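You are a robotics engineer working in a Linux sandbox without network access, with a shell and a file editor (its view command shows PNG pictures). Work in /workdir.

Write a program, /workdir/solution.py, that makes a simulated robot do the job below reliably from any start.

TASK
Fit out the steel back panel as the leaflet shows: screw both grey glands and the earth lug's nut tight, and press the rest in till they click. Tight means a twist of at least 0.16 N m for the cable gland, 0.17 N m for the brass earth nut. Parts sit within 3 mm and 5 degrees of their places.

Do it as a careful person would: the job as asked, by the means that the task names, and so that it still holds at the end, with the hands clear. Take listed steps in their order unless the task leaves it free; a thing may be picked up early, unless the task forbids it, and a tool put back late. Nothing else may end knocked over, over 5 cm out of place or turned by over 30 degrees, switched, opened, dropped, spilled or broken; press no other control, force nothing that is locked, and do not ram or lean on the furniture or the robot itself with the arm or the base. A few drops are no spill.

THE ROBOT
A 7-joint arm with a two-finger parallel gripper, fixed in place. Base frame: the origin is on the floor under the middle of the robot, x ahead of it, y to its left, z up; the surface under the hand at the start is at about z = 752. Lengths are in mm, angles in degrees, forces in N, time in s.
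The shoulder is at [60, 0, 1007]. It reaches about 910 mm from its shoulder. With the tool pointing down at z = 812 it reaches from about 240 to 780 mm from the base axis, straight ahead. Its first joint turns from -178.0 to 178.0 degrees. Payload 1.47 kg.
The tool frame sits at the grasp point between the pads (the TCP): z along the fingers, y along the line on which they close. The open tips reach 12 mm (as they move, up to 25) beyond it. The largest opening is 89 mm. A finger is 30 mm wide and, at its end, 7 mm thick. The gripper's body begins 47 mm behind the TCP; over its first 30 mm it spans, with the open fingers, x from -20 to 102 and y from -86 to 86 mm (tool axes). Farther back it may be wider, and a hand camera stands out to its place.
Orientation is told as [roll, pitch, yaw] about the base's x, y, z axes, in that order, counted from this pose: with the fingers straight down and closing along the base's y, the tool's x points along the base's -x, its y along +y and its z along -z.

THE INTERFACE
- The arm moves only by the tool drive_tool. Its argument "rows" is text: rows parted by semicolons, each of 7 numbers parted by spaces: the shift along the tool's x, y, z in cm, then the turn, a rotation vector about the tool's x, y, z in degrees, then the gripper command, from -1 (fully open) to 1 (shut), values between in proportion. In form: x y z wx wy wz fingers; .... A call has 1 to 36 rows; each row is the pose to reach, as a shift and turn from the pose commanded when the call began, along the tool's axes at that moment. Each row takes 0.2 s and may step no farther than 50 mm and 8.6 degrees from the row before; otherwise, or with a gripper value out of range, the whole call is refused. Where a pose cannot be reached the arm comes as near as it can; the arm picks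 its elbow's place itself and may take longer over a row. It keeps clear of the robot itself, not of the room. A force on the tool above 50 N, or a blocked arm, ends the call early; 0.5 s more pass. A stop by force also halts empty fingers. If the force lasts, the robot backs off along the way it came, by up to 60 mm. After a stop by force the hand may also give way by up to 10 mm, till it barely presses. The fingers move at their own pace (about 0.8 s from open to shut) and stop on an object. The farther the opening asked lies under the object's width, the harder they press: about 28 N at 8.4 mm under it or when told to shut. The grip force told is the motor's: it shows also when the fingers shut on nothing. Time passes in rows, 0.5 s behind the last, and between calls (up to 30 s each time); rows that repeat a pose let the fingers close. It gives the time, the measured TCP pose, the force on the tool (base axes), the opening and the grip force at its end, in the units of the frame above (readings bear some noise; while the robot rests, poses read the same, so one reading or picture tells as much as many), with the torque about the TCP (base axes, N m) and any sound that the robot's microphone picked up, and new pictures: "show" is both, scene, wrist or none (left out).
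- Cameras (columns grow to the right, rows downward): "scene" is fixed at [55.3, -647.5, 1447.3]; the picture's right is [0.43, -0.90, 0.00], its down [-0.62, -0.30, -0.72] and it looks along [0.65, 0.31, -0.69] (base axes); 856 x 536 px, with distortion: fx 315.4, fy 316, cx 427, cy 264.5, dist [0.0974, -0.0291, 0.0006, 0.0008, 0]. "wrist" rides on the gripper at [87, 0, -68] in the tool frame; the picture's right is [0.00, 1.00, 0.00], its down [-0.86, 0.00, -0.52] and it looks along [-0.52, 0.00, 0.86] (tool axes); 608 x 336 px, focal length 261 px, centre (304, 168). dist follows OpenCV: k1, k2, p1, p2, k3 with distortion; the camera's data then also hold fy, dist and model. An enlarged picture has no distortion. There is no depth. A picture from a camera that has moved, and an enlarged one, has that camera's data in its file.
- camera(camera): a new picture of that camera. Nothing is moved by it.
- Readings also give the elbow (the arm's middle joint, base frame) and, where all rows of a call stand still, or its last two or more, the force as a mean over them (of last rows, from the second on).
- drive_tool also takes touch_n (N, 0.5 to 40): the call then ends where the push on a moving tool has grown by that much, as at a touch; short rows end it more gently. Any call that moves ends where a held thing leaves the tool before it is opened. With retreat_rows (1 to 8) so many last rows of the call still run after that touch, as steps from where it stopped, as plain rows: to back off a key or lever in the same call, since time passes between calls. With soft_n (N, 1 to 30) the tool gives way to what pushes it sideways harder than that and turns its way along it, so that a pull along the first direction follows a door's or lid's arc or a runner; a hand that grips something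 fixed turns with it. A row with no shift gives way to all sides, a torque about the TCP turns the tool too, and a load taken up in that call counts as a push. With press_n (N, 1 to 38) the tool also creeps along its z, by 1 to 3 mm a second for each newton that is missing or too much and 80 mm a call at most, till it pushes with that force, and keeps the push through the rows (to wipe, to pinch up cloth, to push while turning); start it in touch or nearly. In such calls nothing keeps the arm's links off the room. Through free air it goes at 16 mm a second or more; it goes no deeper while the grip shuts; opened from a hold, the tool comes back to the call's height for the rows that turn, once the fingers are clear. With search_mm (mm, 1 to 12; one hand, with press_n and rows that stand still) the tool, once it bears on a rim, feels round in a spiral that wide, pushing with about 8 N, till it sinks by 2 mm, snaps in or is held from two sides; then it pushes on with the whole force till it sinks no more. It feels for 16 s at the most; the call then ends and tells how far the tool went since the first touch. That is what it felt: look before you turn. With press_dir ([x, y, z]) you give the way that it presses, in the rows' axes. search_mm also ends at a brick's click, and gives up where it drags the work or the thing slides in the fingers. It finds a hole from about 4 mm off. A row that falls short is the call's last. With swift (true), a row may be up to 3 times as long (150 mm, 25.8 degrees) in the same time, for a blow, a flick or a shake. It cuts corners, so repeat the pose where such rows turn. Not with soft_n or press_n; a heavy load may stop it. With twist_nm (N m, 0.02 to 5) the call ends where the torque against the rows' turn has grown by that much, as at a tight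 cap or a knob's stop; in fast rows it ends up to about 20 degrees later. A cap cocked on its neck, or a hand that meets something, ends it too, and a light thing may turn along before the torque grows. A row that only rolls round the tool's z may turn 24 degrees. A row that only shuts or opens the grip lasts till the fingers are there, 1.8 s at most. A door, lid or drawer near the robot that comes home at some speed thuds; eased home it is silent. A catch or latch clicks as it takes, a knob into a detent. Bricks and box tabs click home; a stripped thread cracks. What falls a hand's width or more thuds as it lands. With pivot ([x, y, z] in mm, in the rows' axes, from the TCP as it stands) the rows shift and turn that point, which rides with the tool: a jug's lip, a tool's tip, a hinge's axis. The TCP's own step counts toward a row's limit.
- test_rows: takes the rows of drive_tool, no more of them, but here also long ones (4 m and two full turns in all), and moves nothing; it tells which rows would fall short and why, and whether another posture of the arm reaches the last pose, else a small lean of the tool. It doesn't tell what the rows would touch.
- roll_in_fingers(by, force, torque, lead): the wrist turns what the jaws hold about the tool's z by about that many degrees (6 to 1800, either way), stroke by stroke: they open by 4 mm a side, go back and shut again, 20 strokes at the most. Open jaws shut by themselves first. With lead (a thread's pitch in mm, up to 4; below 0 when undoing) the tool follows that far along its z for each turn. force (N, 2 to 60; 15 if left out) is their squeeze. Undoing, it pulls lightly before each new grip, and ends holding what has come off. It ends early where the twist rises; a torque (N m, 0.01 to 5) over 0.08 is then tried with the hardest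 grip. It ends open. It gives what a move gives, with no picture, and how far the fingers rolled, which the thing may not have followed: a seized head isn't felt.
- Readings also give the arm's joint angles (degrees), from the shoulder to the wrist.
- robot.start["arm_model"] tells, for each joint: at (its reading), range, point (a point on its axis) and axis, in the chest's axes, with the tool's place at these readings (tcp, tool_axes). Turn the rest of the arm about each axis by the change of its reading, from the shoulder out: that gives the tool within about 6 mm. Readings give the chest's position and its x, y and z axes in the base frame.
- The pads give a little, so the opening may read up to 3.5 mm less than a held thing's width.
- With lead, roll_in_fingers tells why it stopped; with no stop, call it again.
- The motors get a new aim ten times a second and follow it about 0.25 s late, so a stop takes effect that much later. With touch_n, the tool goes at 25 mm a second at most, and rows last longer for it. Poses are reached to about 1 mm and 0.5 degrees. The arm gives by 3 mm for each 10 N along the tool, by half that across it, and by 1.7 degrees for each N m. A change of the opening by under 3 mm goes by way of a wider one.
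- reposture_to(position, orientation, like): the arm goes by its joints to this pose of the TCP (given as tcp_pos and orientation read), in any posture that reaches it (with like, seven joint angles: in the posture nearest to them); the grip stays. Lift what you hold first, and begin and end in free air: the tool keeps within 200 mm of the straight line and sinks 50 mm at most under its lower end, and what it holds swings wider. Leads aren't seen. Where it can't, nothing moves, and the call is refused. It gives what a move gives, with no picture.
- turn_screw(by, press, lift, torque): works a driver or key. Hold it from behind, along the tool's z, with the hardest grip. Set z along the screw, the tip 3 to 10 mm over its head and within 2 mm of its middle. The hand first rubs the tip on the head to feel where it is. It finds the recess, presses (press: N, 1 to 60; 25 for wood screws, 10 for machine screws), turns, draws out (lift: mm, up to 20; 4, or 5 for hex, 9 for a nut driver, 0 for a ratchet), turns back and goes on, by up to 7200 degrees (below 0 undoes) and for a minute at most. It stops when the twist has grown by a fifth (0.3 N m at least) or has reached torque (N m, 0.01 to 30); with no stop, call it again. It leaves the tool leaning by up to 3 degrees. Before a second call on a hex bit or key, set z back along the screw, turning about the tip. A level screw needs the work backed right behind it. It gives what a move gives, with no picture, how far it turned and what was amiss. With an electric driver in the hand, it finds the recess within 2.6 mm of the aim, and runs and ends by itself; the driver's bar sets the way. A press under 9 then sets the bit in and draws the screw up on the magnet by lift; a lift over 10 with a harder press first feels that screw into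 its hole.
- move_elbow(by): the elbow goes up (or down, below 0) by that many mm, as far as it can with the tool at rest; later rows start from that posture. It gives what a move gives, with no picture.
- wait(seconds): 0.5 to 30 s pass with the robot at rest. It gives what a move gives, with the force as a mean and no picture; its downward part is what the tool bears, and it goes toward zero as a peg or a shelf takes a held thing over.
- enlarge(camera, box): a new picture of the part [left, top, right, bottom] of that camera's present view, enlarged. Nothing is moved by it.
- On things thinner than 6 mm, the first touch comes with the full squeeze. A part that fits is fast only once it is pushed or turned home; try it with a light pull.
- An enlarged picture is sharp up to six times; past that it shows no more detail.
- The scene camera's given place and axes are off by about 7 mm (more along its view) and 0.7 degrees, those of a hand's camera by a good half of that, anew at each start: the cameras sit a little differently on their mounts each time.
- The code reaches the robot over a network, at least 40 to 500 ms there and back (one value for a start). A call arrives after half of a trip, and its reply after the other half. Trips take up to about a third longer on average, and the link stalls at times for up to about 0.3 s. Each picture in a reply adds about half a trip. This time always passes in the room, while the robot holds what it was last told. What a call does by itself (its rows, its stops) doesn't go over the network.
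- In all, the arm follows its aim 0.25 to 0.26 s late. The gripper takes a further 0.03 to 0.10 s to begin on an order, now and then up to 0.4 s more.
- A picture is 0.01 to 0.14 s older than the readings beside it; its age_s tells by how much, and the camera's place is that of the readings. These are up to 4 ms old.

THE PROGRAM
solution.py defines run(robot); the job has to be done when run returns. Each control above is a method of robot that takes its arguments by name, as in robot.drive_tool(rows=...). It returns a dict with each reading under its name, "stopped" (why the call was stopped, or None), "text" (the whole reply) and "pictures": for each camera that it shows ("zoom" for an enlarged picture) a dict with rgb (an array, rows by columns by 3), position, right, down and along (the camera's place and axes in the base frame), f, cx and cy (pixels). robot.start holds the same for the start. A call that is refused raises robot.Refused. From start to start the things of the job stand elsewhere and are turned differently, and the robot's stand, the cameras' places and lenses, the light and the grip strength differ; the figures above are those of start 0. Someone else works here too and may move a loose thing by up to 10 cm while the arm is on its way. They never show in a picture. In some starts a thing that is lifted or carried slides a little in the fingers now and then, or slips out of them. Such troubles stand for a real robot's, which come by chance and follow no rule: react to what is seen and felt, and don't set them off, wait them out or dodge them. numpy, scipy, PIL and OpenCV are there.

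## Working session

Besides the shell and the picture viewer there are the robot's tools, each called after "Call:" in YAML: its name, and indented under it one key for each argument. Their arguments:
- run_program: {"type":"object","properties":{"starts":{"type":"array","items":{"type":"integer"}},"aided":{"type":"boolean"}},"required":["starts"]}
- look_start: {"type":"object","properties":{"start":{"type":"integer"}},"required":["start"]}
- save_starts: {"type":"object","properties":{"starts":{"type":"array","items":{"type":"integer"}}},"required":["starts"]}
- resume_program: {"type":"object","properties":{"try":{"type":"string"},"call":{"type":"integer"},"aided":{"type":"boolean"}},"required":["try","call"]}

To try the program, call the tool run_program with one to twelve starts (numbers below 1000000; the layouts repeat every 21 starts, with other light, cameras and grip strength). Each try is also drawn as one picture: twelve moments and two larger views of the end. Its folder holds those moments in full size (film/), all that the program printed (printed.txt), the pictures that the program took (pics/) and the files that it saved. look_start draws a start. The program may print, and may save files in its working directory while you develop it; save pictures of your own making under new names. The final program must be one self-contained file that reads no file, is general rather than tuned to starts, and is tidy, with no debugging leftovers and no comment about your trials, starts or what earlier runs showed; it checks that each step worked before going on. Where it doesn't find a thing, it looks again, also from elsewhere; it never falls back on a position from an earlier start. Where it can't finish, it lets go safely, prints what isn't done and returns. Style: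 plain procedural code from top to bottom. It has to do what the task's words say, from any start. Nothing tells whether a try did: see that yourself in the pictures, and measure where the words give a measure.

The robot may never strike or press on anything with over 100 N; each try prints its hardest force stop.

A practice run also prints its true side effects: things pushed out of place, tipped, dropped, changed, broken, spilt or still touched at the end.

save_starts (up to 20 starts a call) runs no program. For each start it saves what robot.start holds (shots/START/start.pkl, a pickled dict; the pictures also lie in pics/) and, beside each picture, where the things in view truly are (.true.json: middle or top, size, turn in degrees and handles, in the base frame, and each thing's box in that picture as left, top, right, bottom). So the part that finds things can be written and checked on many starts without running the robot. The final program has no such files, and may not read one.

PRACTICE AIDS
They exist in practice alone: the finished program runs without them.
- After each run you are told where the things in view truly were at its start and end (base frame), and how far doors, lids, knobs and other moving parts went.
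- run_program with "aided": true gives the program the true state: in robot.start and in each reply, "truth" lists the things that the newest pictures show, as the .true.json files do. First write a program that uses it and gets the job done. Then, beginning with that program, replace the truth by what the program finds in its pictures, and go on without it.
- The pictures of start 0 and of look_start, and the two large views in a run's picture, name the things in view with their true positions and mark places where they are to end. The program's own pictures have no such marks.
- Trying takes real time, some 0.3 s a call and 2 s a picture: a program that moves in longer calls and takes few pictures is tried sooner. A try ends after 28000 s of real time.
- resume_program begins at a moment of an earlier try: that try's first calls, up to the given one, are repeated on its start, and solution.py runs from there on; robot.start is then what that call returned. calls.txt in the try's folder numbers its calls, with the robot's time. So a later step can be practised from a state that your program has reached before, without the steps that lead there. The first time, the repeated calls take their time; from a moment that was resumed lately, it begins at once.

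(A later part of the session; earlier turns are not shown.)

```bash
cd /workdir && cat src/g_look.py src/h_grasp.py
```

```text
# ---------------------------------------------------------------- fitting a part's shape to pictures

def prepare(view, kind):
    """A view with its picture made ready for fitting: colour, and likeness to the part, sharp and soft."""
    layers = np.dstack([view.rgb * S.balance, colours(view)[kind.colour]]).astype(np.float32)
    return SimpleNamespace(**vars(view), sharp=cv2.GaussianBlur(layers, None, 0.9), soft=cv2.GaussianBlur(layers, None, 2.5))


def visible_edges(kind, p, R, eye):
    """Points on the edges that an eye sees, the directions across them, their weights, and which bound the colour."""
    edges, eye = kind.edges, (eye - p) @ R
    front, other_front = (np.sum((eye - edges.at) * normal, 1) > 0 for normal in (edges.one, edges.other))
    use = np.nonzero((front != other_front) | (front & edges.crease))[0]
    at, way = edges.at[use], unit(eye - edges.at[use])
    hidden, inner = np.zeros((2, len(use)), bool)
    for planes in kind.planes:
        slope = way @ planes[:, :3].T
        meet = -(at @ planes[:, :3].T + planes[:, 3] + 0.2) / np.where(np.abs(slope) < 1e-6, 1e-6, slope)
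        enter, leave = np.where(slope < 0, meet, -999).max(1), np.where(slope >= 0, meet, 999).min(1)
        hidden |= (enter < leave) & (leave > 0.1)
        inner |= enter < leave
    use, way, outer = use[~hidden], way[~hidden], ~inner[~hidden]
    across = np.cross(edges.along[use], way)
    weight = edges.length[use] * np.linalg.norm(across, axis=1) * np.where(outer, 1, 0.5)
    across = unit(across * np.sign(np.sum(across * (edges.one + edges.other)[use], 1) + 1e-9)[:, None])
    return p + edges.at[use] @ R.T, across @ R.T, weight, outer & edges.coloured[use]


def contrast(one, other):
    """How far two colours lie apart, hue counting more than brightness."""
    change = one[..., :3] - other[..., :3]
    grey = change.mean(-1, keepdims=True)
    return np.linalg.norm(0.6 * grey + 1.5 * (change - grey), axis=-1)


def find_edges(view, at, across, bounds, reach):
    """How far across each model edge the picture's edge lies, and how sure that is."""
    spacing = max(np.mean(np.linalg.norm(at - view.at, axis=1)) / view.f, 0.2)
    steps = spacing * np.arange(-int(reach / spacing) - 6, int(reach / spacing) + 7)
    pixels = project(view, at[:, None] + across[:, None] * steps[:, None])
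    seen = sample(view.sharp, pixels, np.nan)
    change = np.nan_to_num(contrast(seen[:, :-2], seen[:, 2:]))
    before, middle, after = change[:, 3:-5], change[:, 4:-4], change[:, 5:-3]
    level = np.nan_to_num(seen[:, 5:-5, 1]) + 25
    sure = np.tanh((middle - 0.6 * np.minimum(change[:, :-8], change[:, 8:])) / level / 0.07)
    inside, outside = np.nan_to_num(seen[:, 1:-9, 3]), np.nan_to_num(seen[:, 9:-1, 3])
    sure *= np.where(bounds[:, None], 0.1 + 0.3 * inside + 0.6 * np.clip(inside - outside, 0, 1), 0.7)
    sure *= (middle >= before) & (middle > after)
    offsets = steps[5:-5] + spacing * np.clip(0.5 * (after - before) / (2 * middle - after - before + 1e-6), -0.5, 0.5)
    best = np.arange(len(at)), np.argmax(sure * np.exp(-2 * (offsets / (reach + 0.3)) ** 2), 1)
    return offsets[best], np.maximum(sure[best], 0)


def refine(kind, p, R, views, reaches, loose=(5, 5, 5, 30, 30, 30), frame=np.eye(3), resting=True):
    """Moves a pose till the part's edges lie on the pictures' edges; also gives each view's score.

    loose tells how far it is likely to shift along and turn about the frame's axes.
    """
    stiffness = np.diag(1 / np.r_[loose[:3], np.radians(loose[3:])] ** 2)
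    moved = np.zeros(6)
    for reach in reaches:
        middle = p + R @ kind.middle
        normal, pull, scores = stiffness.copy(), -stiffness @ moved, []
        for view in views:
            at, across, weight, bounds = visible_edges(kind, p, R, view.at)
            offsets, sure = find_edges(view, at, across, bounds & resting, reach)
            usual = weight.sum() / 2 + kind.girth
            if resting:
                weight = weight * in_sight(at + 0.7 * Z, view.at)
            scores.append((sure * np.exp(-2 * offsets ** 2) - 0.15) @ weight / usual)
            J = np.hstack([across @ frame, np.cross(at - middle, across) @ frame])
            trust = weight * sure ** 2 / (1 + (2.5 * offsets / reach) ** 2) / (0.3 * reach + 0.3) ** 2
            normal += J.T * trust @ J
            pull += J.T @ (trust * offsets)
        step = np.linalg.solve(normal, pull)
        moved += step
        R = Rotation.from_rotvec(frame @ step[3:]).as_matrix() @ R
        p = middle + frame @ step[:3] - R @ kind.middle
    return p, R, np.array(scores)


def attitudes(kind):
    """Ways that a part of this kind may be turned as it lies."""
    period, flat = kind.period, kind.middle[2] < 9
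    for tilt in (0, 180):
        for spin in np.arange(0, period, 12 if flat or period < 90 else 22.5) if period else [0]:
            yield turn(Z, spin) @ turn(Y, tilt)
    for tilt in () if flat else (45, 90) if period else (22, 45, 68, 92):
        for bearing in range(0, 360, 30):
            for spin in (0, period / 2) if period else [0]:
                yield turn(Z, bearing) @ turn(Y, tilt) @ turn(Z, spin)


def rest_height(kind, R, middles, heights):
    """How high a part's middle lies when it rests on a height map, at bench places of its middle."""
    points = (kind.points - kind.middle) @ R.T @ S.axes
    points = points[np.argsort(points[:, 2])[:int(0.7 * len(points)):2]]
    return (height_at(heights, middles[:, None, :2] + points[:, :2]) - points[:, 2]).max(1)


def rough_poses(kind, views, point, spread):
    """The best place for each attitude on a coarse grid round a point, as (score, p, R)."""
    low, high = -grow(-S.ground, 3), grow(S.ground, 2)
    grid = np.stack(np.meshgrid(*[np.arange(-half, half + 1, 2.5) for half in spread], [0]), -1).reshape(-1, 3)
    grid = (grid + to_bench(point)) * [1, 1, 0]
    found = []
    for R in attitudes(kind):
        lowest, highest = (rest_height(kind, R, grid, heights) for heights in (low, high))
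        middles = np.vstack([(grid + (lowest + up)[:, None] * Z)[lowest + up < highest + 1] for up in (0, 3, 6, 9, 12)])
        middles = on_bench(*middles.T)
        score, nominal = 0, middles.mean(0)
        for view in views:
            at, across, weight, bounds = (a[::3] for a in visible_edges(kind, nominal - R @ kind.middle, R, view.at))
            places = (middles - nominal)[:, None] + at
            inside, outside = (sample(view.soft, project(view, places + side * across)) for side in (-1.2, 1.2))
            edge = np.tanh(contrast(inside, outside) / (inside[..., 1] + outside[..., 1] + 50) / 0.06)
            match = 0.4 * edge + bounds * (0.8 * inside[..., 3] - 0.6 * outside[..., 3])
            score += match @ weight / weight.sum() / len(views)
        found.append((score.max(), middles[score.argmax()] - R @ kind.middle, R))
    return sorted(found, key=lambda pose: -pose[0])


def fit_pose(kind, views, point, spread):
    """The pose in which a part of this kind best explains the pictures, as (score, p, R)."""
    views = [prepare(view, kind) for view in views]
    low, high = -grow(-S.ground, 1), grow(S.heights, 1)

    def polish(p, R):
        p, R, scores = refine(kind, p, R, views, (3, 2.5, 2, 1.5, 1.2, 1, 0.7))
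        middle = to_bench(p + R @ kind.middle)[None]
        lowest, highest = (rest_height(kind, R, middle, heights)[0] for heights in (low, high))
        afloat = middle[0, 2] - np.clip(middle[0, 2], lowest, highest)
        fit = (scores.mean() - 0.05 * np.clip(abs(afloat) - 0.8, 0, 3), p, R)
        if 0.8 < abs(afloat) < 5:
            p, R, scores = refine(kind, p - afloat * Z, R, views, (2.5, 2, 1.5, 1.2, 1, 0.7), (5, 5, 0.01, 2, 2, 30))
        return max(fit, (scores.mean() if abs(afloat) < 5 else -1, p, R), key=lambda fit: fit[0])

    rough = rough_poses(kind, views, point, spread)
    rough.insert(0, next(pose for pose in rough if pose[2][2, 2] > 0.99))
    best = max((polish(p, R) for _, p, R in rough[:9]), key=lambda fit: fit[0])
    if best[0] < CLEAR_FIT:
        best = max([best] + [polish(p, R) for _, p, R in rough[9:20]], key=lambda fit: fit[0])
    if best[0] < CLEAR_FIT or best[2][2, 2] < 0.999:
        for axis in np.vstack([np.eye(3), -np.eye(3)] * 2):
            _, p, R = best
            turned = turn(axis, 16) @ R
            best = max(best, polish(p + (R - turned) @ kind.middle, turned), key=lambda fit: fit[0])
    return best


# ---------------------------------------------------------------- choosing a grasp
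# A grasp's p and R are the part's pose in the tool frame.

def spins(kind):
    """The turns about its axis that leave a part looking the same."""
    return np.arange(0, 360, kind.period or 15)


def tool_at(p, R, held_p, held_R):
    """The tool's poses that give a held part the poses p, R."""
    axes = R @ np.swapaxes(held_R, -1, -2)
    return p - (axes @ held_p[..., None])[..., 0], axes


def crowding(p, R, width, opening):
    """What it costs to come to tool poses and work the fingers there; infinite where there is no room."""
    fingers, body = hand_points(opening)
    fingers = np.vstack([fingers, hand_points(width)[0][::2]])
    left = np.nonzero(gap(p, R, fingers[fingers[:, 2] > tip_reach(opening) - 1], S.grown[0]) > 0.8)[0]
    for back in (0, 8, 20, 40):
        left = left[gap(p[left] - back * R[left, :, 2], R[left], fingers[::3], S.grown[0]) > 0.8]
        left = left[gap(p[left] - back * R[left, :, 2], R[left], body, S.grown[-1]) > 4]
    cost = np.full(len(p), np.inf)
    for margin, heights in zip(MARGINS, S.grown):
        left = left[gap(p[left], R[left], fingers, heights) > 0.8]
        cost[left] = 60 / margin - 60 / MARGINS[-1]
    return cost


def handiest(p, R, cost, width, opening, best=np.inf, suits=lambda k: True):
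    """The whole cost and the number of the cheapest tool pose with room and reach; None if none beats best."""
    tilt = angle(R[:, :, 2], -Z)
    cost = np.where(tilt < 68, cost + tilt / 6, np.inf)
    order, winner = np.argsort(cost), None
    for first in range(0, len(order), 250):
        left = order[first:first + 250]
        left = left[cost[left] < best]
        if not len(left):
            break
        cost[left] += crowding(p[left], R[left], width, opening)
        for back, up in ((0, 0), (0, 45), (STAND_OFF, 0)):
            left = left[cost[left] < best]
            if len(left):
                q, reachable = inverse(p[left] - back * R[left, :, 2] + up * Z, R[left])
                strain = (np.abs(q[:, 4]) + np.abs(q[:, 6])) / 200 + 2 * ramp(q[:, 3], 40, 15)
                cost[left] += np.where(reachable & arm_clear(q), strain, np.inf)
        for k in left[np.argsort(cost[left])]:
            if cost[k] < best and suits(k):
                best, winner = cost[k], k
    return best, winner


def seat_pose(job, held):
    """The pose in which a held part is best seated in its place; None where there is none."""
    R = S.axes @ turn(Z, spins(KINDS[job.kind]))
    _, k = handiest(*tool_at(job.p, R, held.p, held.R), 0, held.width, held.width + 7)
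    return None if k is None else (job.p, R[k])


def rest_pose(held, near, job=None):
    """A pose for a held part on a free, flat and well reached place; None where there is none.

    For a job, a part that can't stand upright yet is laid so that the next grasp can right it further.
    """
    kind = KINDS[held.kind]
    places = np.stack(np.meshgrid(np.arange(-540, 541, 10), np.arange(MAT[2] + 40, 250, 10)), -1).reshape(-1, 2)
    level = np.uint8((grow(S.heights, 1) == -grow(-S.heights, 1)) & (S.heights <= BOARD_TOP))
    room = height_at(cv2.distanceTransform(level, cv2.DIST_L2, 3), places) - np.abs(kind.points[:, 0]).max()
    spots = on_bench(*places.T, height_at(S.heights, places))
    reach = np.linalg.norm((spots - S.shoulder)[:, :2], axis=1)
    cost = (np.maximum(np.abs(reach - 470) - 70, 0) / 6 + np.maximum(45 - room, 0)
            + np.maximum(-150 - places[:, 1], 0) / 2 + np.linalg.norm(spots - near, axis=1) / 60)
    chosen = []
    for k in np.argsort(cost):
        if room[k] > 12 and len(chosen) < 16 and all(np.linalg.norm(spots[k] - spots[other]) > 35 for other in chosen):
            chosen.append(k)
    chosen, yaw = (a.ravel() for a in np.meshgrid(chosen, np.arange(0, 360, 15)))
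    R = turn(Z, yaw) @ swing(held.up, Z)
    p = spots[chosen] - R @ kind.middle * [1, 1, 0] - (kind.points @ held.up).min() * Z
    heading = np.abs(angle(R[:, :, 2] * [1, 1, 0], (p - S.shoulder) * [1, 1, 0]) - 55) * (held.up[2] < 0.9)
    tilt, tries = angle(held.up, Z), iter(range(15, 0, -1))

    def leads_on(k):
        laid = SimpleNamespace(kind=held.kind, p=p[k], R=R[k])
        return not (job and tilt > 5 and next(tries, 0)) or plan_grasp(laid, job, steepest=tilt - 5, placed=False)

    cost = cost[chosen] + heading / 10 + (tilt > 5) * 10 * S.dice.random(len(p))
    _, k = handiest(*tool_at(p, R, held.p, held.R), cost, held.width, held.across + 6, suits=leads_on)
    return None if k is None else (p[k], R[k])


def grasps(kind, hold, across):
    """Ways to take a part by a band.

    Gives the part's poses in the hand, their costs, which of them can seat it, and the least tilt
    at which each can put it on a flat (NaN for none).
    """
    low, high, width, _, breadth = hold
    half = (high - low) / 2
    lean, aside, depth, slide = (a.ravel() for a in np.meshgrid(
        np.arange(-165, 181, 15), np.arange(-10, 11, 2), np.arange(half - 9, half + 5),
        np.unique(np.array([-1, 0, 1]) * max(breadth / 2 - 20, 0))))
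    over, along = np.meshgrid(np.array([-0.35, 0, 0.35]) * min(breadth, 30), np.linspace(-half, half, 9))
    sin, cos = np.sin(np.radians(lean))[:, None, None], np.cos(np.radians(lean))[:, None, None]
    inside = np.minimum(15 - np.abs(aside[:, None, None] + along * sin - over * cos),
                        depth[:, None, None] + along * cos + over * sin)
    covered = 2 * half * ramp(inside, 0, 4).mean(1)  # how much of three lines up the band the pads meet
    cost = 60 / (covered.mean(1) + 0.01) + (np.abs(aside) + np.abs(slide)) / 2
    R = (turn(Y, lean) @ DOWN).transpose(0, 2, 1)
    p = np.c_[aside, 0 * aside, tip_reach(width) - depth] - R[:, :, 2] * (low + half) - R[:, :, 0] * slide[:, None]
    fingers, body = (np.vstack(points) for points in zip(hand_points(width), hand_points(across + 6)))
    tilts = np.full(len(p), np.nan)
    for tilt in np.outer(kind.rests[::-1], (-1, 1)).ravel():
        up = turn(Y, tilt - lean) @ Z @ DOWN
        floor = np.sum(p * up, 1) + (kind.points @ turn(Z, hold[3]) @ turn(Y, tilt) @ Z).min()
        tilts[((up @ fingers.T).min(1) > floor + 1) & ((up @ body.T).min(1) > floor + 5) & (up[:, 2] < -0.4)] = tilt
    fine = covered.max(1) > 2.4
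    seats = (lean == 0) & (slide == 0) & (depth < half - 1.2)
    return p[fine], R[fine], cost[fine], seats[fine], tilts[fine]


def squared_up(part):
    """A part's pose without a tilt too small to be real, and with a round part's y axis level."""
    kind, axis, R = KINDS[part.kind], part.R[:, 2], part.R
    if not kind.period:
        R = turn(Z, np.degrees(np.arctan2(axis[1], axis[0]))) @ turn(Y, angle(axis, Z))
    for axis in R.T:
        if abs(axis[2]) > 0.996:
            R = swing(axis, np.sign(axis[2]) * Z) @ R
    p = part.p + (part.R - R) @ kind.middle
    middle = to_bench(p + R @ kind.middle)
    afloat = middle[2] - rest_height(kind, R, middle[None], S.ground)[0]
    return p - afloat * Z * (abs(afloat) < 1.5), R


def plan_grasp(part, job=None, skew=(0, 0, 0), steepest=180, placed=True):
    """The best grasp of a part: one that can seat it for a job, else one that can put it down in a better way.

    With a skew (degrees about the part's axes) the closing fingers have to square the part up.
    steepest limits the tilt at which it is put down; placed asks that there is a place for that.
    """
    kind, (origin, axes) = KINDS[part.kind], squared_up(part)
    skewed = axes @ Rotation.from_rotvec(skew, degrees=True).as_matrix()
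    origin = origin + (axes - skewed) @ kind.middle - 0.2 * abs(skew[0]) * Z
    best, winner, places = np.inf, None, {}

    def grasp_number(k):
        way, spin = divmod(k, len(turns))
        return SimpleNamespace(kind=part.kind, p=held_p[way], R=held_R[k], pose=(p[k], R[k]), direct=direct,
                               up=turns[spin].T @ turn(Y, 0 if direct else tilts[way]) @ Z,
                               width=hold[2], across=across, opening=across + slack)

    def has_place(k):
        key = (hold, direct, k // len(turns))
        if key not in places:
            places[key] = seat_pose(job, grasp_number(k)) if direct else not placed or rest_pose(grasp_number(k), origin)
        return bool(places[key])

    for direct, hold in [(True, kind.holds[0])] * bool(job) + [(False, hold) for hold in kind.holds]:
        across = max(np.ptp(kind.points @ turn(Z, hold[3]) @ Y), hold[2]) + 0.6 * np.linalg.norm(skew)
        held_p, leaning, cost, seats, tilts = grasps(kind, hold, across)
        cost = np.where(seats, cost, np.inf) if direct else np.where(np.abs(tilts) < steepest, cost + 45 + np.abs(tilts), np.inf)
        turns = turn(Z, -hold[3] - spins(kind))
        held_R = (leaning[:, None] @ turns).reshape(-1, 3, 3)
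        p, R = tool_at(origin, skewed, np.repeat(held_p, len(turns), 0), held_R)
        cost = np.repeat(cost, len(turns)) + np.where(np.abs(R[:, 2, 1]) < 0.55, 40 * np.abs(R[:, 2, 1]), np.inf)
        for slack, dear in ((11, 0), (5, 15)):
            best, k = handiest(p, R, cost + dear, hold[2], across + slack, best, has_place)
            winner = winner if k is None else grasp_number(k)
    return winner
```

```bash
cd /workdir && cat src/i_act.py src/j_job.py devlog.py
```

```text
# ---------------------------------------------------------------- looking at one part

def middle_of(part):
    return part.p + part.R @ KINDS[part.kind].middle if part.kind else part.p


def may_be(part, name):
    if part.kind:
        return part.kind == name
    return part.colour == KINDS[name].colour and (name != "grille" or part.width > 35)


def forget(part):
    S.parts = [other for other in S.parts if other is not part]


def picture_of(kind, p, R):
    """An enlarged picture of a part in a pose, ready for fitting."""
    return prepare(zoom_on(p + R @ kind.middle, 0.8 * kind.girth + 35), kind)


def inspect(part):
    """Finds a part's kind and pose from several sides; forgets it where none is there."""
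    update_world(part)
    point, spread = middle_of(part), (15, 15) if part.kind or part.width > 35 else (7.5, 7.5)
    names = [part.kind] if part.kind else [name for name in KINDS if may_be(part, name)]
    (u, v, _), (u0, u1, v0, v1, _) = to_bench(point), POCKETS[0]
    pocket = part.colour == "black" and not part.kind and u0 < u < u1 and v0 < v < v1  # dark even when empty
    if pocket:
        point, spread = on_bench((u0 + u1) / 2, (v0 + v1) / 2, BOARD_TOP), (32, 12)
    span = 150 if pocket or "grille" in names else 85
    views, best = [], (-1,)
    set_fingers(FULL_OPENING if span > 100 else max(S.opening, 30))
    poses = viewpoints(point, 5)
    for batch in (poses[:3], poses[3:]):
        views += [zoom_on(point, span) for pose in batch if travel(*pose)]
        if len(views) > 1:
            best = max(((*fit_pose(KINDS[name], views, point, spread), name) for name in names), key=lambda fit: fit[0])
        if best[0] > CLEAR_FIT:
            break
    dev_inspect(part, best, views)  # DEV
    if best[0] < FAINT_FIT:
        S.stale |= part.solid and not pocket
        S.blanks.append(part)
        forget(part)
        return False
    found = best[1] + best[2] @ KINDS[best[3]].middle
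    part.steady = bool(part.kind) and np.linalg.norm(found - point) < 2
    part.score, part.p, part.R, part.kind = best
    part.solid = part.fresh = True
    S.parts = [other for other in S.parts if other is part or other.seated or np.linalg.norm(middle_of(other) - found) > 14]
    return True


def still_there(part):
    """Whether the camera sees a part where it was."""
    kind = KINDS[part.kind]
    p, _, (score,) = refine(kind, part.p, part.R, [picture_of(kind, part.p, part.R)], (3, 2, 1.5, 1, 0.7), (3, 3, 0.2, 1, 1, 3))
    dev_log("last look", round(score, 2), (p - part.p).round(1))  # DEV
    return score > 0.4 * part.score and np.linalg.norm(p - part.p) < 2.2


def holding():
    """Whether the shut fingers are as far apart as the held part is wide."""
    if S.held is not None and not S.held.width - 6 < S.reply["opening"] < S.held.across + 2:
        dev_log("LOST", S.reply["opening"], to_bench(S.p).round(), S.reply["stopped"])  # DEV
        S.held, S.stale = None, True
    return S.held is not None


def measure_hold():
    """Looks how the part sits between the fingers, and takes it over where it has slid."""
    held, kind = S.held, KINDS[S.held.kind]
    p, R = S.p + S.R @ held.p, S.R @ held.R
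    view, fits = picture_of(kind, p, R), []
    for along, down, pitch in [(0, 0, 0), (4, 0, 0), (-4, 0, 0), (0, 4, 0), (0, -4, 0), (3, 7, 0), (-3, 7, 0), (0, 0, 12), (0, 0, -12)]:
        turned = turn(S.R[:, 1], pitch) @ R
        start = p + (R - turned) @ kind.middle + S.R @ [along, 0, down]
        *pose, (score,) = refine(kind, start, turned, [view], (2.5, 2, 1.5, 1, 0.7, 0.7), (1.5, 0.3, 1.5, 1, 4, 1), S.R, False)
        fits.append((score + 0.04 * (along == down == pitch == 0), *pose))
    score, seen_p, seen_R = max(fits, key=lambda fit: fit[0])
    slid = S.R.T @ (seen_p - p + (seen_R - R) @ kind.middle)
    pitch = Rotation.from_matrix(S.R.T @ seen_R @ R.T @ S.R).as_rotvec(degrees=True)[1]
    dev_hold(view, score, slid, pitch, seen_p, seen_R)  # DEV
    if score > FAINT_FIT and (np.linalg.norm(slid) > 1.3 or abs(pitch) > 5):
        turned = turn(Y, pitch * (abs(pitch) > 3)) @ held.R
        held.p, held.R = held.p + slid * [1, 0, 1] + (held.R - turned) @ kind.middle, turned


# ---------------------------------------------------------------- handling one part

def go_near(p, R, way, least):
    """Travels to the nearest pose in free air on a way out from a tool pose, with its load if it has one."""
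    loaded = holding()
    for distance in least + np.array([0, 10, 20, 35, 55, 80]):
        arrived = hand_clear((p + distance * way)[None], R[None])[0] and travel(p + distance * way, R)
        if arrived or loaded != holding():
            return arrived and loaded == holding()
    return False


def creep_to(p, R, step, touch):
    """Moves in short rows; False where the hand or its load touches something on the way."""
    return follow(line(S.aim, (S.aim[0] + p - S.p, R @ S.R.T @ S.aim[1]), step), touch_n=touch)


def let_go(opening):
    """Opens the fingers and draws the hand back along them."""
    S.held = None
    set_fingers(opening)
    p, R = S.aim
    near = (p - 12 * R[:, 2], R)
    follow(line(S.aim, near, 4) + line(near, (p - STAND_OFF * R[:, 2], R), 17) + [(p - STAND_OFF * R[:, 2], R)])


def pick(part, grasp):
    """Takes a part and lifts it; False where it isn't in the hand afterwards."""
    p, R = grasp.pose
    part.fresh = False
    set_fingers(grasp.opening)
    if not go_near(p, R, -R[:, 2], STAND_OFF) or not (still_there(part) or part.steady):
        return False
    if creep_to(p - 28 * R[:, 2], R, 5, 4) and creep_to(p - 4 * R[:, 2], R, 2, 4) and creep_to(p, R, 1, 3):
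        settle_at(p, R)
    dev_log("at grasp", (S.R.T @ (S.p - p)).round(1), S.reply["stopped"])  # DEV
    if np.linalg.norm(S.p - p) < 2.5:
        grasp.p = grasp.p + R.T @ (p - S.p) * [1, 0, 1]
        set_fingers(0)
        dev_log("gripped", S.reply["opening"], S.reply["grip_force"], S.reply["ft_force"])  # DEV
        if grasp.width - 5 < S.reply["opening"] < grasp.across + 2:
            S.held = grasp
            forget(part)
            update_world()
            near = (S.aim[0] + 9 * Z, S.aim[1])
            follow(line(S.aim, near, 3) + line(near, (near[0] + 27 * Z, near[1]), 9))
            return holding()
    let_go(grasp.opening)
    return False


def put_down(part, job):
    """Puts the held part on a free place, as upright as the grasp allows, or else where the hand is."""
    pose = rest_pose(S.held, S.p, job)
    if pose and go_near(*tool_at(*pose, S.held.p, S.held.R), Z, 20):
        measure_hold()
        p, R = tool_at(*pose, S.held.p, S.held.R)
        if creep_to(p + 6 * Z, R, 3, 4):
            creep_to(p - 1.5 * Z, R, 0.5, 2.5)
        dev_log("put", to_bench(pose[0]).round(), (S.p - p).round(1), S.reply["ft_force"], S.reply["stopped"] is not None)  # DEV
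    elif holding():
        dev_log("PUT HERE", pose is None)  # DEV
        creep_to(S.p - to_bench(S.p)[2] * Z, S.R, 1, 3)
    if holding():
        part.p, part.R = S.p + S.R @ S.held.p, S.R @ S.held.R
        S.parts.append(part)
        let_go(S.held.across + 6)


def press(force, search=0):
    """Presses straight down, feeling round for the hole if asked, and eases off; tells whether a part clicked in."""
    heard = len(S.heard)
    follow([S.aim] * 5, press_n=force, press_dir=(S.R.T @ -Z).tolist(), **({"search_mm": search} if search else {}))
    dev_log("press", force, search, S.reply["ft_force"], dev_text())  # DEV
    S.aim = (S.p, S.R)
    for _ in range(3):
        push = np.array(S.reply["ft_force"])
        if np.linalg.norm(push) > 3:
            follow([(S.aim[0] + push * [0.15, 0.15, 0.3], S.aim[1])] * 2)
    return S.heard[heard:][-1:] == ["snap"]


def click_in(p, rise):
    """Presses the held part into its hole; tells whether it is in, and whether it clicked."""
    inside = False
    for force, search in ((12, 3), (12, 6), (20, 0), (27, 0)):
        if bool(search) != inside and holding() and S.p[2] > p[2] - 1.5:
            if press(force, search):
                return True, True
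            inside = S.p[2] - p[2] < rise - 1.2
            dev_log("depth", (S.p - p).round(1))  # DEV
    return inside, False


def poke(job):
    """Presses a part that stands in its hole home with the shut finger tips; tells whether it clicked."""
    set_fingers(0)
    p = job.p + (KINDS[job.kind].points[:, 2].max() + tip_reach(0)) * Z
    R = swing(S.R[:, 2], -Z) @ S.R
    if creep_to(p + (job.rise + 3) * Z, R, 4, 4):
        creep_to(p, R, 1, 3)
    clicked = S.p[2] - p[2] < job.rise - 1 and (press(25) or press(36))
    let_go(0)
    return clicked


def slip_on(p, R, rise):
    """Lowers the lug's ring over the stud, trying round about where it lands on top."""
    for offset in np.vstack([[0, 0, 0], ring(1.1, 0, 6), ring(2.2, 0, 12)]):
        settle_at(p + offset + (rise + 1.5) * Z, R, 0.2)
        creep_to(p + offset - 1 * Z, R, 0.6, 2)
        dev_log("lug", (offset @ S.axes).round(1), ((S.p - p) @ S.axes).round(1), S.reply["ft_force"])  # DEV
        if not holding():
            return False
        if S.p[2] - p[2] < rise - 4:
            if S.p[2] - p[2] > 2:
                press(4)
            return True
        shift(2.5 * Z, 1.5)
    return False


def start_thread(p, R, rise):
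    """Lowers a gland or the nut till it rests on the first thread; tells whether it is in."""
    creep_to(p, R, 0.5, 2.5)
    dev_log("lowered", (S.p - p).round(1), rise, S.reply["ft_force"])  # DEV
    if S.p[2] - p[2] > rise - 1.5 and holding():
        press(9, 3)
        dev_log("searched", (S.p - p).round(1))  # DEV
    return holding() and S.p[2] - p[2] < rise - 1.5


def roll(job, by, torque):
    """Turns a gland or the nut on; tells whether the torque was reached."""
    take(S.robot.roll_in_fingers(by=by, force=15, lead=job.lead, torque=torque))
    dev_log("roll", to_bench(S.p).round(1), dev_text())  # DEV
    S.held, S.opening = None, S.reply["opening"]
    return "twist" in (S.reply["stopped"] or "")


def tighten(job):
    """Screws a started gland or nut down to its torque, then pulls it up once more."""
    tight = any(roll(job, 1800, job.torque) for _ in range(5))
    roll(job, 80, 1.15 * job.torque)
    return tight


def looks_seated(job, R):
    """Whether the camera sees a part in a job's place, at its full depth."""
    kind = KINDS[job.kind]
    view = picture_of(kind, job.p, R)
    fits = [refine(kind, job.p + up * Z, R @ turn(Z, spin), [view], (2.5, 2, 1.5, 1, 0.7), (0.5, 0.5, 3, 2, 2, 10))
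            for up in (0, 4) for spin in ((0, 20, 40) if job.kind == "gland" else (0,))]
    p, _, (score,) = max(fits, key=lambda fit: fit[2][0])
    dev_seated(job, score, p - job.p, view, _)  # DEV
    return score > FAINT_FIT and abs(p[2] - job.p[2]) < 2.8


def seat(part, job):
    """Carries the held part to its place and fits it. It stays in the hand where it doesn't go in."""
    held = S.held
    pose = seat_pose(job, held)
    if pose is None or not go_near(*tool_at(*pose, held.p, held.R), Z, job.rise + 14):
        return
    measure_hold()
    p, R = tool_at(*pose, held.p, held.R)
    if angle(R[:, 2], -Z) > 15 or np.isinf(crowding(p[None] + Z, R[None], held.width, held.width + 7)[0]):
        return
    inside = home = False
    if creep_to(p + (job.rise + 3) * Z, R, 3, 4):
        settle_at(p + (job.rise + 1.5) * Z, R, 0.25)
        if job.lead:
            inside = start_thread(p, R, job.rise)
            home = inside and tighten(job)
        elif job.kind == "lug":
            inside = home = slip_on(p, R, job.rise)
        else:
            inside, home = click_in(p, job.rise)
    if not inside:
        shift((job.rise + 14) * Z, 5)
        return
    let_go(max(held.width + 7, S.opening))
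    home = home or (not job.lead and poke(job))
    part.p, part.R = pose
    part.seated = looks_seated(job, pose[1]) and home
    dev_log("DONE" if part.seated else "NOT DONE", job.kind)  # DEV
    S.parts.append(part)


# ---------------------------------------------------------------- the job

def list_jobs():
    """The leaflet's steps: which part goes where, how far above its seat it first meets its place."""
    jobs = []
    for name, u, v in PLACES:
        kind = KINDS[name]
        lead, torque = THREADS.get(name, (0, 0))
        h = PANEL_TOP + {"lug": 0, "nut": LUG_SHEET}.get(name, -kind.seat)
        rise = STUD_TOP - h if name in ("lug", "nut") else kind.seat
        jobs.append(SimpleNamespace(kind=name, p=on_bench(u, v, h), rise=rise, lead=lead, torque=torque))
    return jobs


def survey(colour):
    """Looks over the whole bench for loose parts; what is new since the first look may be of the colour given."""
    set_fingers(FULL_OPENING)
    views = overview(STATIONS)
    S.balance = white_balance(views)
    maps = [colours(view) for view in views]
    place_furniture(views, maps)
    u0, u1, v0, v1, h = LUG_REST
    spots = spot_parts(views, maps) + [loose_part("sleeve", on_bench((u0 + u1) / 2, (v0 + v1) / 2, h + 4), 0.5, 40)]
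    for spot, blank in product(spots, S.blanks):
        if spot.colour == blank.colour and np.linalg.norm(spot.p - middle_of(blank)) < 12:
            spot.score, spot.solid = min(spot.score, 0.3), False
    S.parts = [part for part in S.parts if part.seated] + spots
    if S.first is None:
        S.first = (views, [deepcopy(spot) for spot in spots if spot.solid])
    else:
        S.parts += spot_changes(S.first[0], views, S.first[1] + [part for part in S.parts if part.solid], colour)
    S.stale = False
    update_world()
    dev_survey()  # DEV


def find(name):
    """A loose part of a kind whose pose has just been measured; None where the bench needs a new look."""
    while not S.stale:
        likely = [part for part in S.parts if not part.seated and may_be(part, name) and (part.kind or part.score > 0.2)]
        if not likely:
            break
        part = max(likely, key=lambda part: (part.fresh, bool(part.kind), name == "grille" and part.width > 48, part.score))
        if (part.fresh or inspect(part)) and part.kind == name:
            return part
    return None


def neighbours(part):
    """The loose parts that may be in the way of the hand at a part, the nearest first."""
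    def room(other):
        return np.linalg.norm(middle_of(other) - middle_of(part)) - (other.width + part.width) / 2

    return sorted((other for other in S.parts if other is not part and other.solid and not other.seated and room(other) < 50), key=room)


def choose_grasp(part, job):
    """A grasp of a part, if need be after a close look at its neighbours; None where there is none."""
    update_world(part)
    grasp = plan_grasp(part, job)
    unknown = [other for other in neighbours(part) if not other.kind]
    if unknown and grasp is None:
        for other in unknown:
            inspect(other)
        update_world(part)
        grasp = plan_grasp(part, job)
    for skew in SKEWS:
        grasp = grasp or plan_grasp(part, None, skew)
    dev_grasp(part, grasp)  # DEV
    return grasp


def do(job):
    """Finds a part for a job, rights it or clears the way to it where need be, and fits it."""
    for _ in range(16):
        if S.stale:
            survey(KINDS[job.kind].colour)
        part = find(job.kind)
        if part is None:
            S.stale = True
            continue
        grasp, wanted = choose_grasp(part, job), part
        for other in neighbours(wanted):
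            if grasp is None and (other.fresh or inspect(other)):
                part, grasp = other, choose_grasp(other, None)
        if grasp is None:
            wanted.p, wanted.kind, wanted.score, wanted.fresh = middle_of(wanted), None, 0.21, False
        elif pick(part, grasp):
            if grasp.direct:
                seat(part, job)
            if part.seated:
                return True
            if holding():
                put_down(part, job if part is wanted else None)
    return False


def run(robot):
    S.robot, S.heard, S.parts, S.blanks, S.held, S.first, S.stale = robot, [], [], [], None, None, True
    S.opening, S.mount, S.dice = FULL_OPENING, np.zeros(6), np.random.default_rng(0)
    S.shoulder = robot.start["chest position"] + robot.start["arm_model"]["point"][0] @ np.array(robot.start["chest axes"])
    take(robot.start)
    S.ground = draw_ground()
    S.furniture = np.float32(map_places(np.array([0, 140]), 0)[1] > 0) * LEAFLET_SIZE[2]
    update_world()
    if not locate_panel():
        print("Nothing is done: the panel was not found.")
        return
    dev_start()  # DEV
    jobs = list_jobs()
    jobs = dev_jobs(jobs)  # DEV
    while jobs and do(jobs[0]):
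        jobs.pop(0)
    shift(60 * Z)
    dev_end()  # DEV
    print("Not done: " + ", ".join(job.kind for job in jobs) if jobs else "The panel is fitted out.")


import pickle, time, os
LOG = open("log.txt", "w")
def dev_log(*a):
    print(f"{S.reply['clock']:.0f}", *a, file=LOG, flush=True)
def dev_text():
    keep = [l[:90] for l in S.reply["text"].splitlines() if l.split(":")[0].split(" ")[0] in ("heard", "stopped", "the", "fingers", "strokes")]
    return keep
def dev_truth(point, name=None):
    T = getattr(S, "dev_truth", [])
    T = [t for t in T if np.linalg.norm(t["centre"] - point) < 30]
    if not T: return "no truth"
    t = min(T, key=lambda t: np.linalg.norm(t["centre"] - point))
    return f"truth {t['name']} e{(point - t['centre']).round(1)} t{t['tilt']}"
_zoom = zoom
def zoom(times, pixel):
    half = np.array([WIDTH, HEIGHT]) / 2 / np.clip(times, 1, 6)
    middle = np.clip(pixel, half, [WIDTH, HEIGHT] - half)
    box = [int(round(edge)) for edge in np.r_[middle - half, middle + half]]
    r = S.robot.enlarge(camera="wrist", box=box)
    S.dev_truth = r.get("truth") or []
    return corrected(r["pictures"]["zoom"], S.mount)
def dev_overlay(view, kind, p, R, tag, size=240):
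    at, ac, w, b = visible_edges(kind, p, R, view.at); c = project(view, p + R @ kind.middle)
    px = project(view, at); half = max(np.abs(px - c).max() * 1.4, 40); k = size / 2 / half
    im = cv2.warpAffine(view.rgb, np.float32([[k, 0, size / 2 - k * c[0]], [0, k, size / 2 - k * c[1]]]), (size, size), flags=cv2.INTER_CUBIC)
    if kind.colour == "black": im = (255 * (im / 255.) ** .6).astype(np.uint8)
    for q, bb in zip(px, b): cv2.circle(im, tuple(((q - c) * k * 16 + size * 8).astype(int)), 12, (255, 0, 255) if bb else (255, 160, 0), -1, cv2.LINE_AA, 4)
    cv2.putText(im, f"{S.reply['clock']:.0f} {tag}", (3, 14), 0, .45, (255, 255, 0), 1)
    S.dev_n = getattr(S, "dev_n", 0) + 1
    cv2.imwrite(f"ov_{S.dev_n:03d}_{tag.split()[0]}.jpg", im[..., ::-1])
def dev_inspect(part, best, views):
    if best[0] == -1: return dev_log("inspect: no views", part.colour, to_bench(part.p).round())
    k = KINDS[best[3]]; m = best[1] + best[2] @ k.middle
    dev_log("inspect", part.colour, f"{part.score:.2f} ->", best[3], f"{best[0]:.2f}", to_bench(m).round(1), f"t{angle(best[2][:, 2], Z):.0f}", len(views), dev_truth(m))
    if best[0] < 0.45:
        for v in views: dev_overlay(v, k, best[1], best[2], f"insp {best[3]} {best[0]:.2f}")
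def dev_hold(view, score, slid, pitch, p, R):
    k = KINDS[S.held.kind]
    dev_log("hold", f"{score:.2f}", slid.round(1), round(pitch, 1), dev_truth(p + R @ k.middle))
    dev_overlay(view, k, p, R, f"hold {score:.2f} {slid[0]:.1f} {slid[2]:.1f} {pitch:.0f}")
    pickle.dump((view.given, S.mount, S.balance, S.held, S.p, S.R, S.dev_truth), open(f"hold_{S.dev_n:03d}.pkl", "wb"))
def dev_seated(job, score, off, view, R):
    k = KINDS[job.kind]
    dev_log("seated?", job.kind, f"{score:.2f}", off.round(1), dev_truth(job.p + S.axes @ k.middle))
    dev_overlay(view, k, job.p + off, R, f"seat {score:.2f} {off[2]:.1f}")
def dev_grasp(part, g):
    dev_log("--- grasp", part.kind, None if g is None else f"direct {g.direct} lean {angle(g.R[:, 2], -Z):.0f} tool {angle(g.pose[1][:, 2], -Z):.0f} x {(g.p + g.R @ KINDS[g.kind].middle)[0]:.0f} open {g.opening:.0f} rest {angle(g.up, Z):.0f}")
def dev_start():
    dev_log("origin", S.origin.round(2), "mount", S.mount.round(2), "yaw", round(bench_yaw(), 2))
def dev_survey():
    dev_log("SURVEY", " ".join(f"{p.colour}:{p.score:.2f}/{p.width:.0f}@{to_bench(p.p)[0]:.0f},{to_bench(p.p)[1]:.0f}" for p in S.parts if p.score > 0.2 and not p.seated))
def dev_jobs(jobs):
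    return jobs
def dev_end():
    dev_log("heard", S.heard, "cpu", round(time.process_time()))
```

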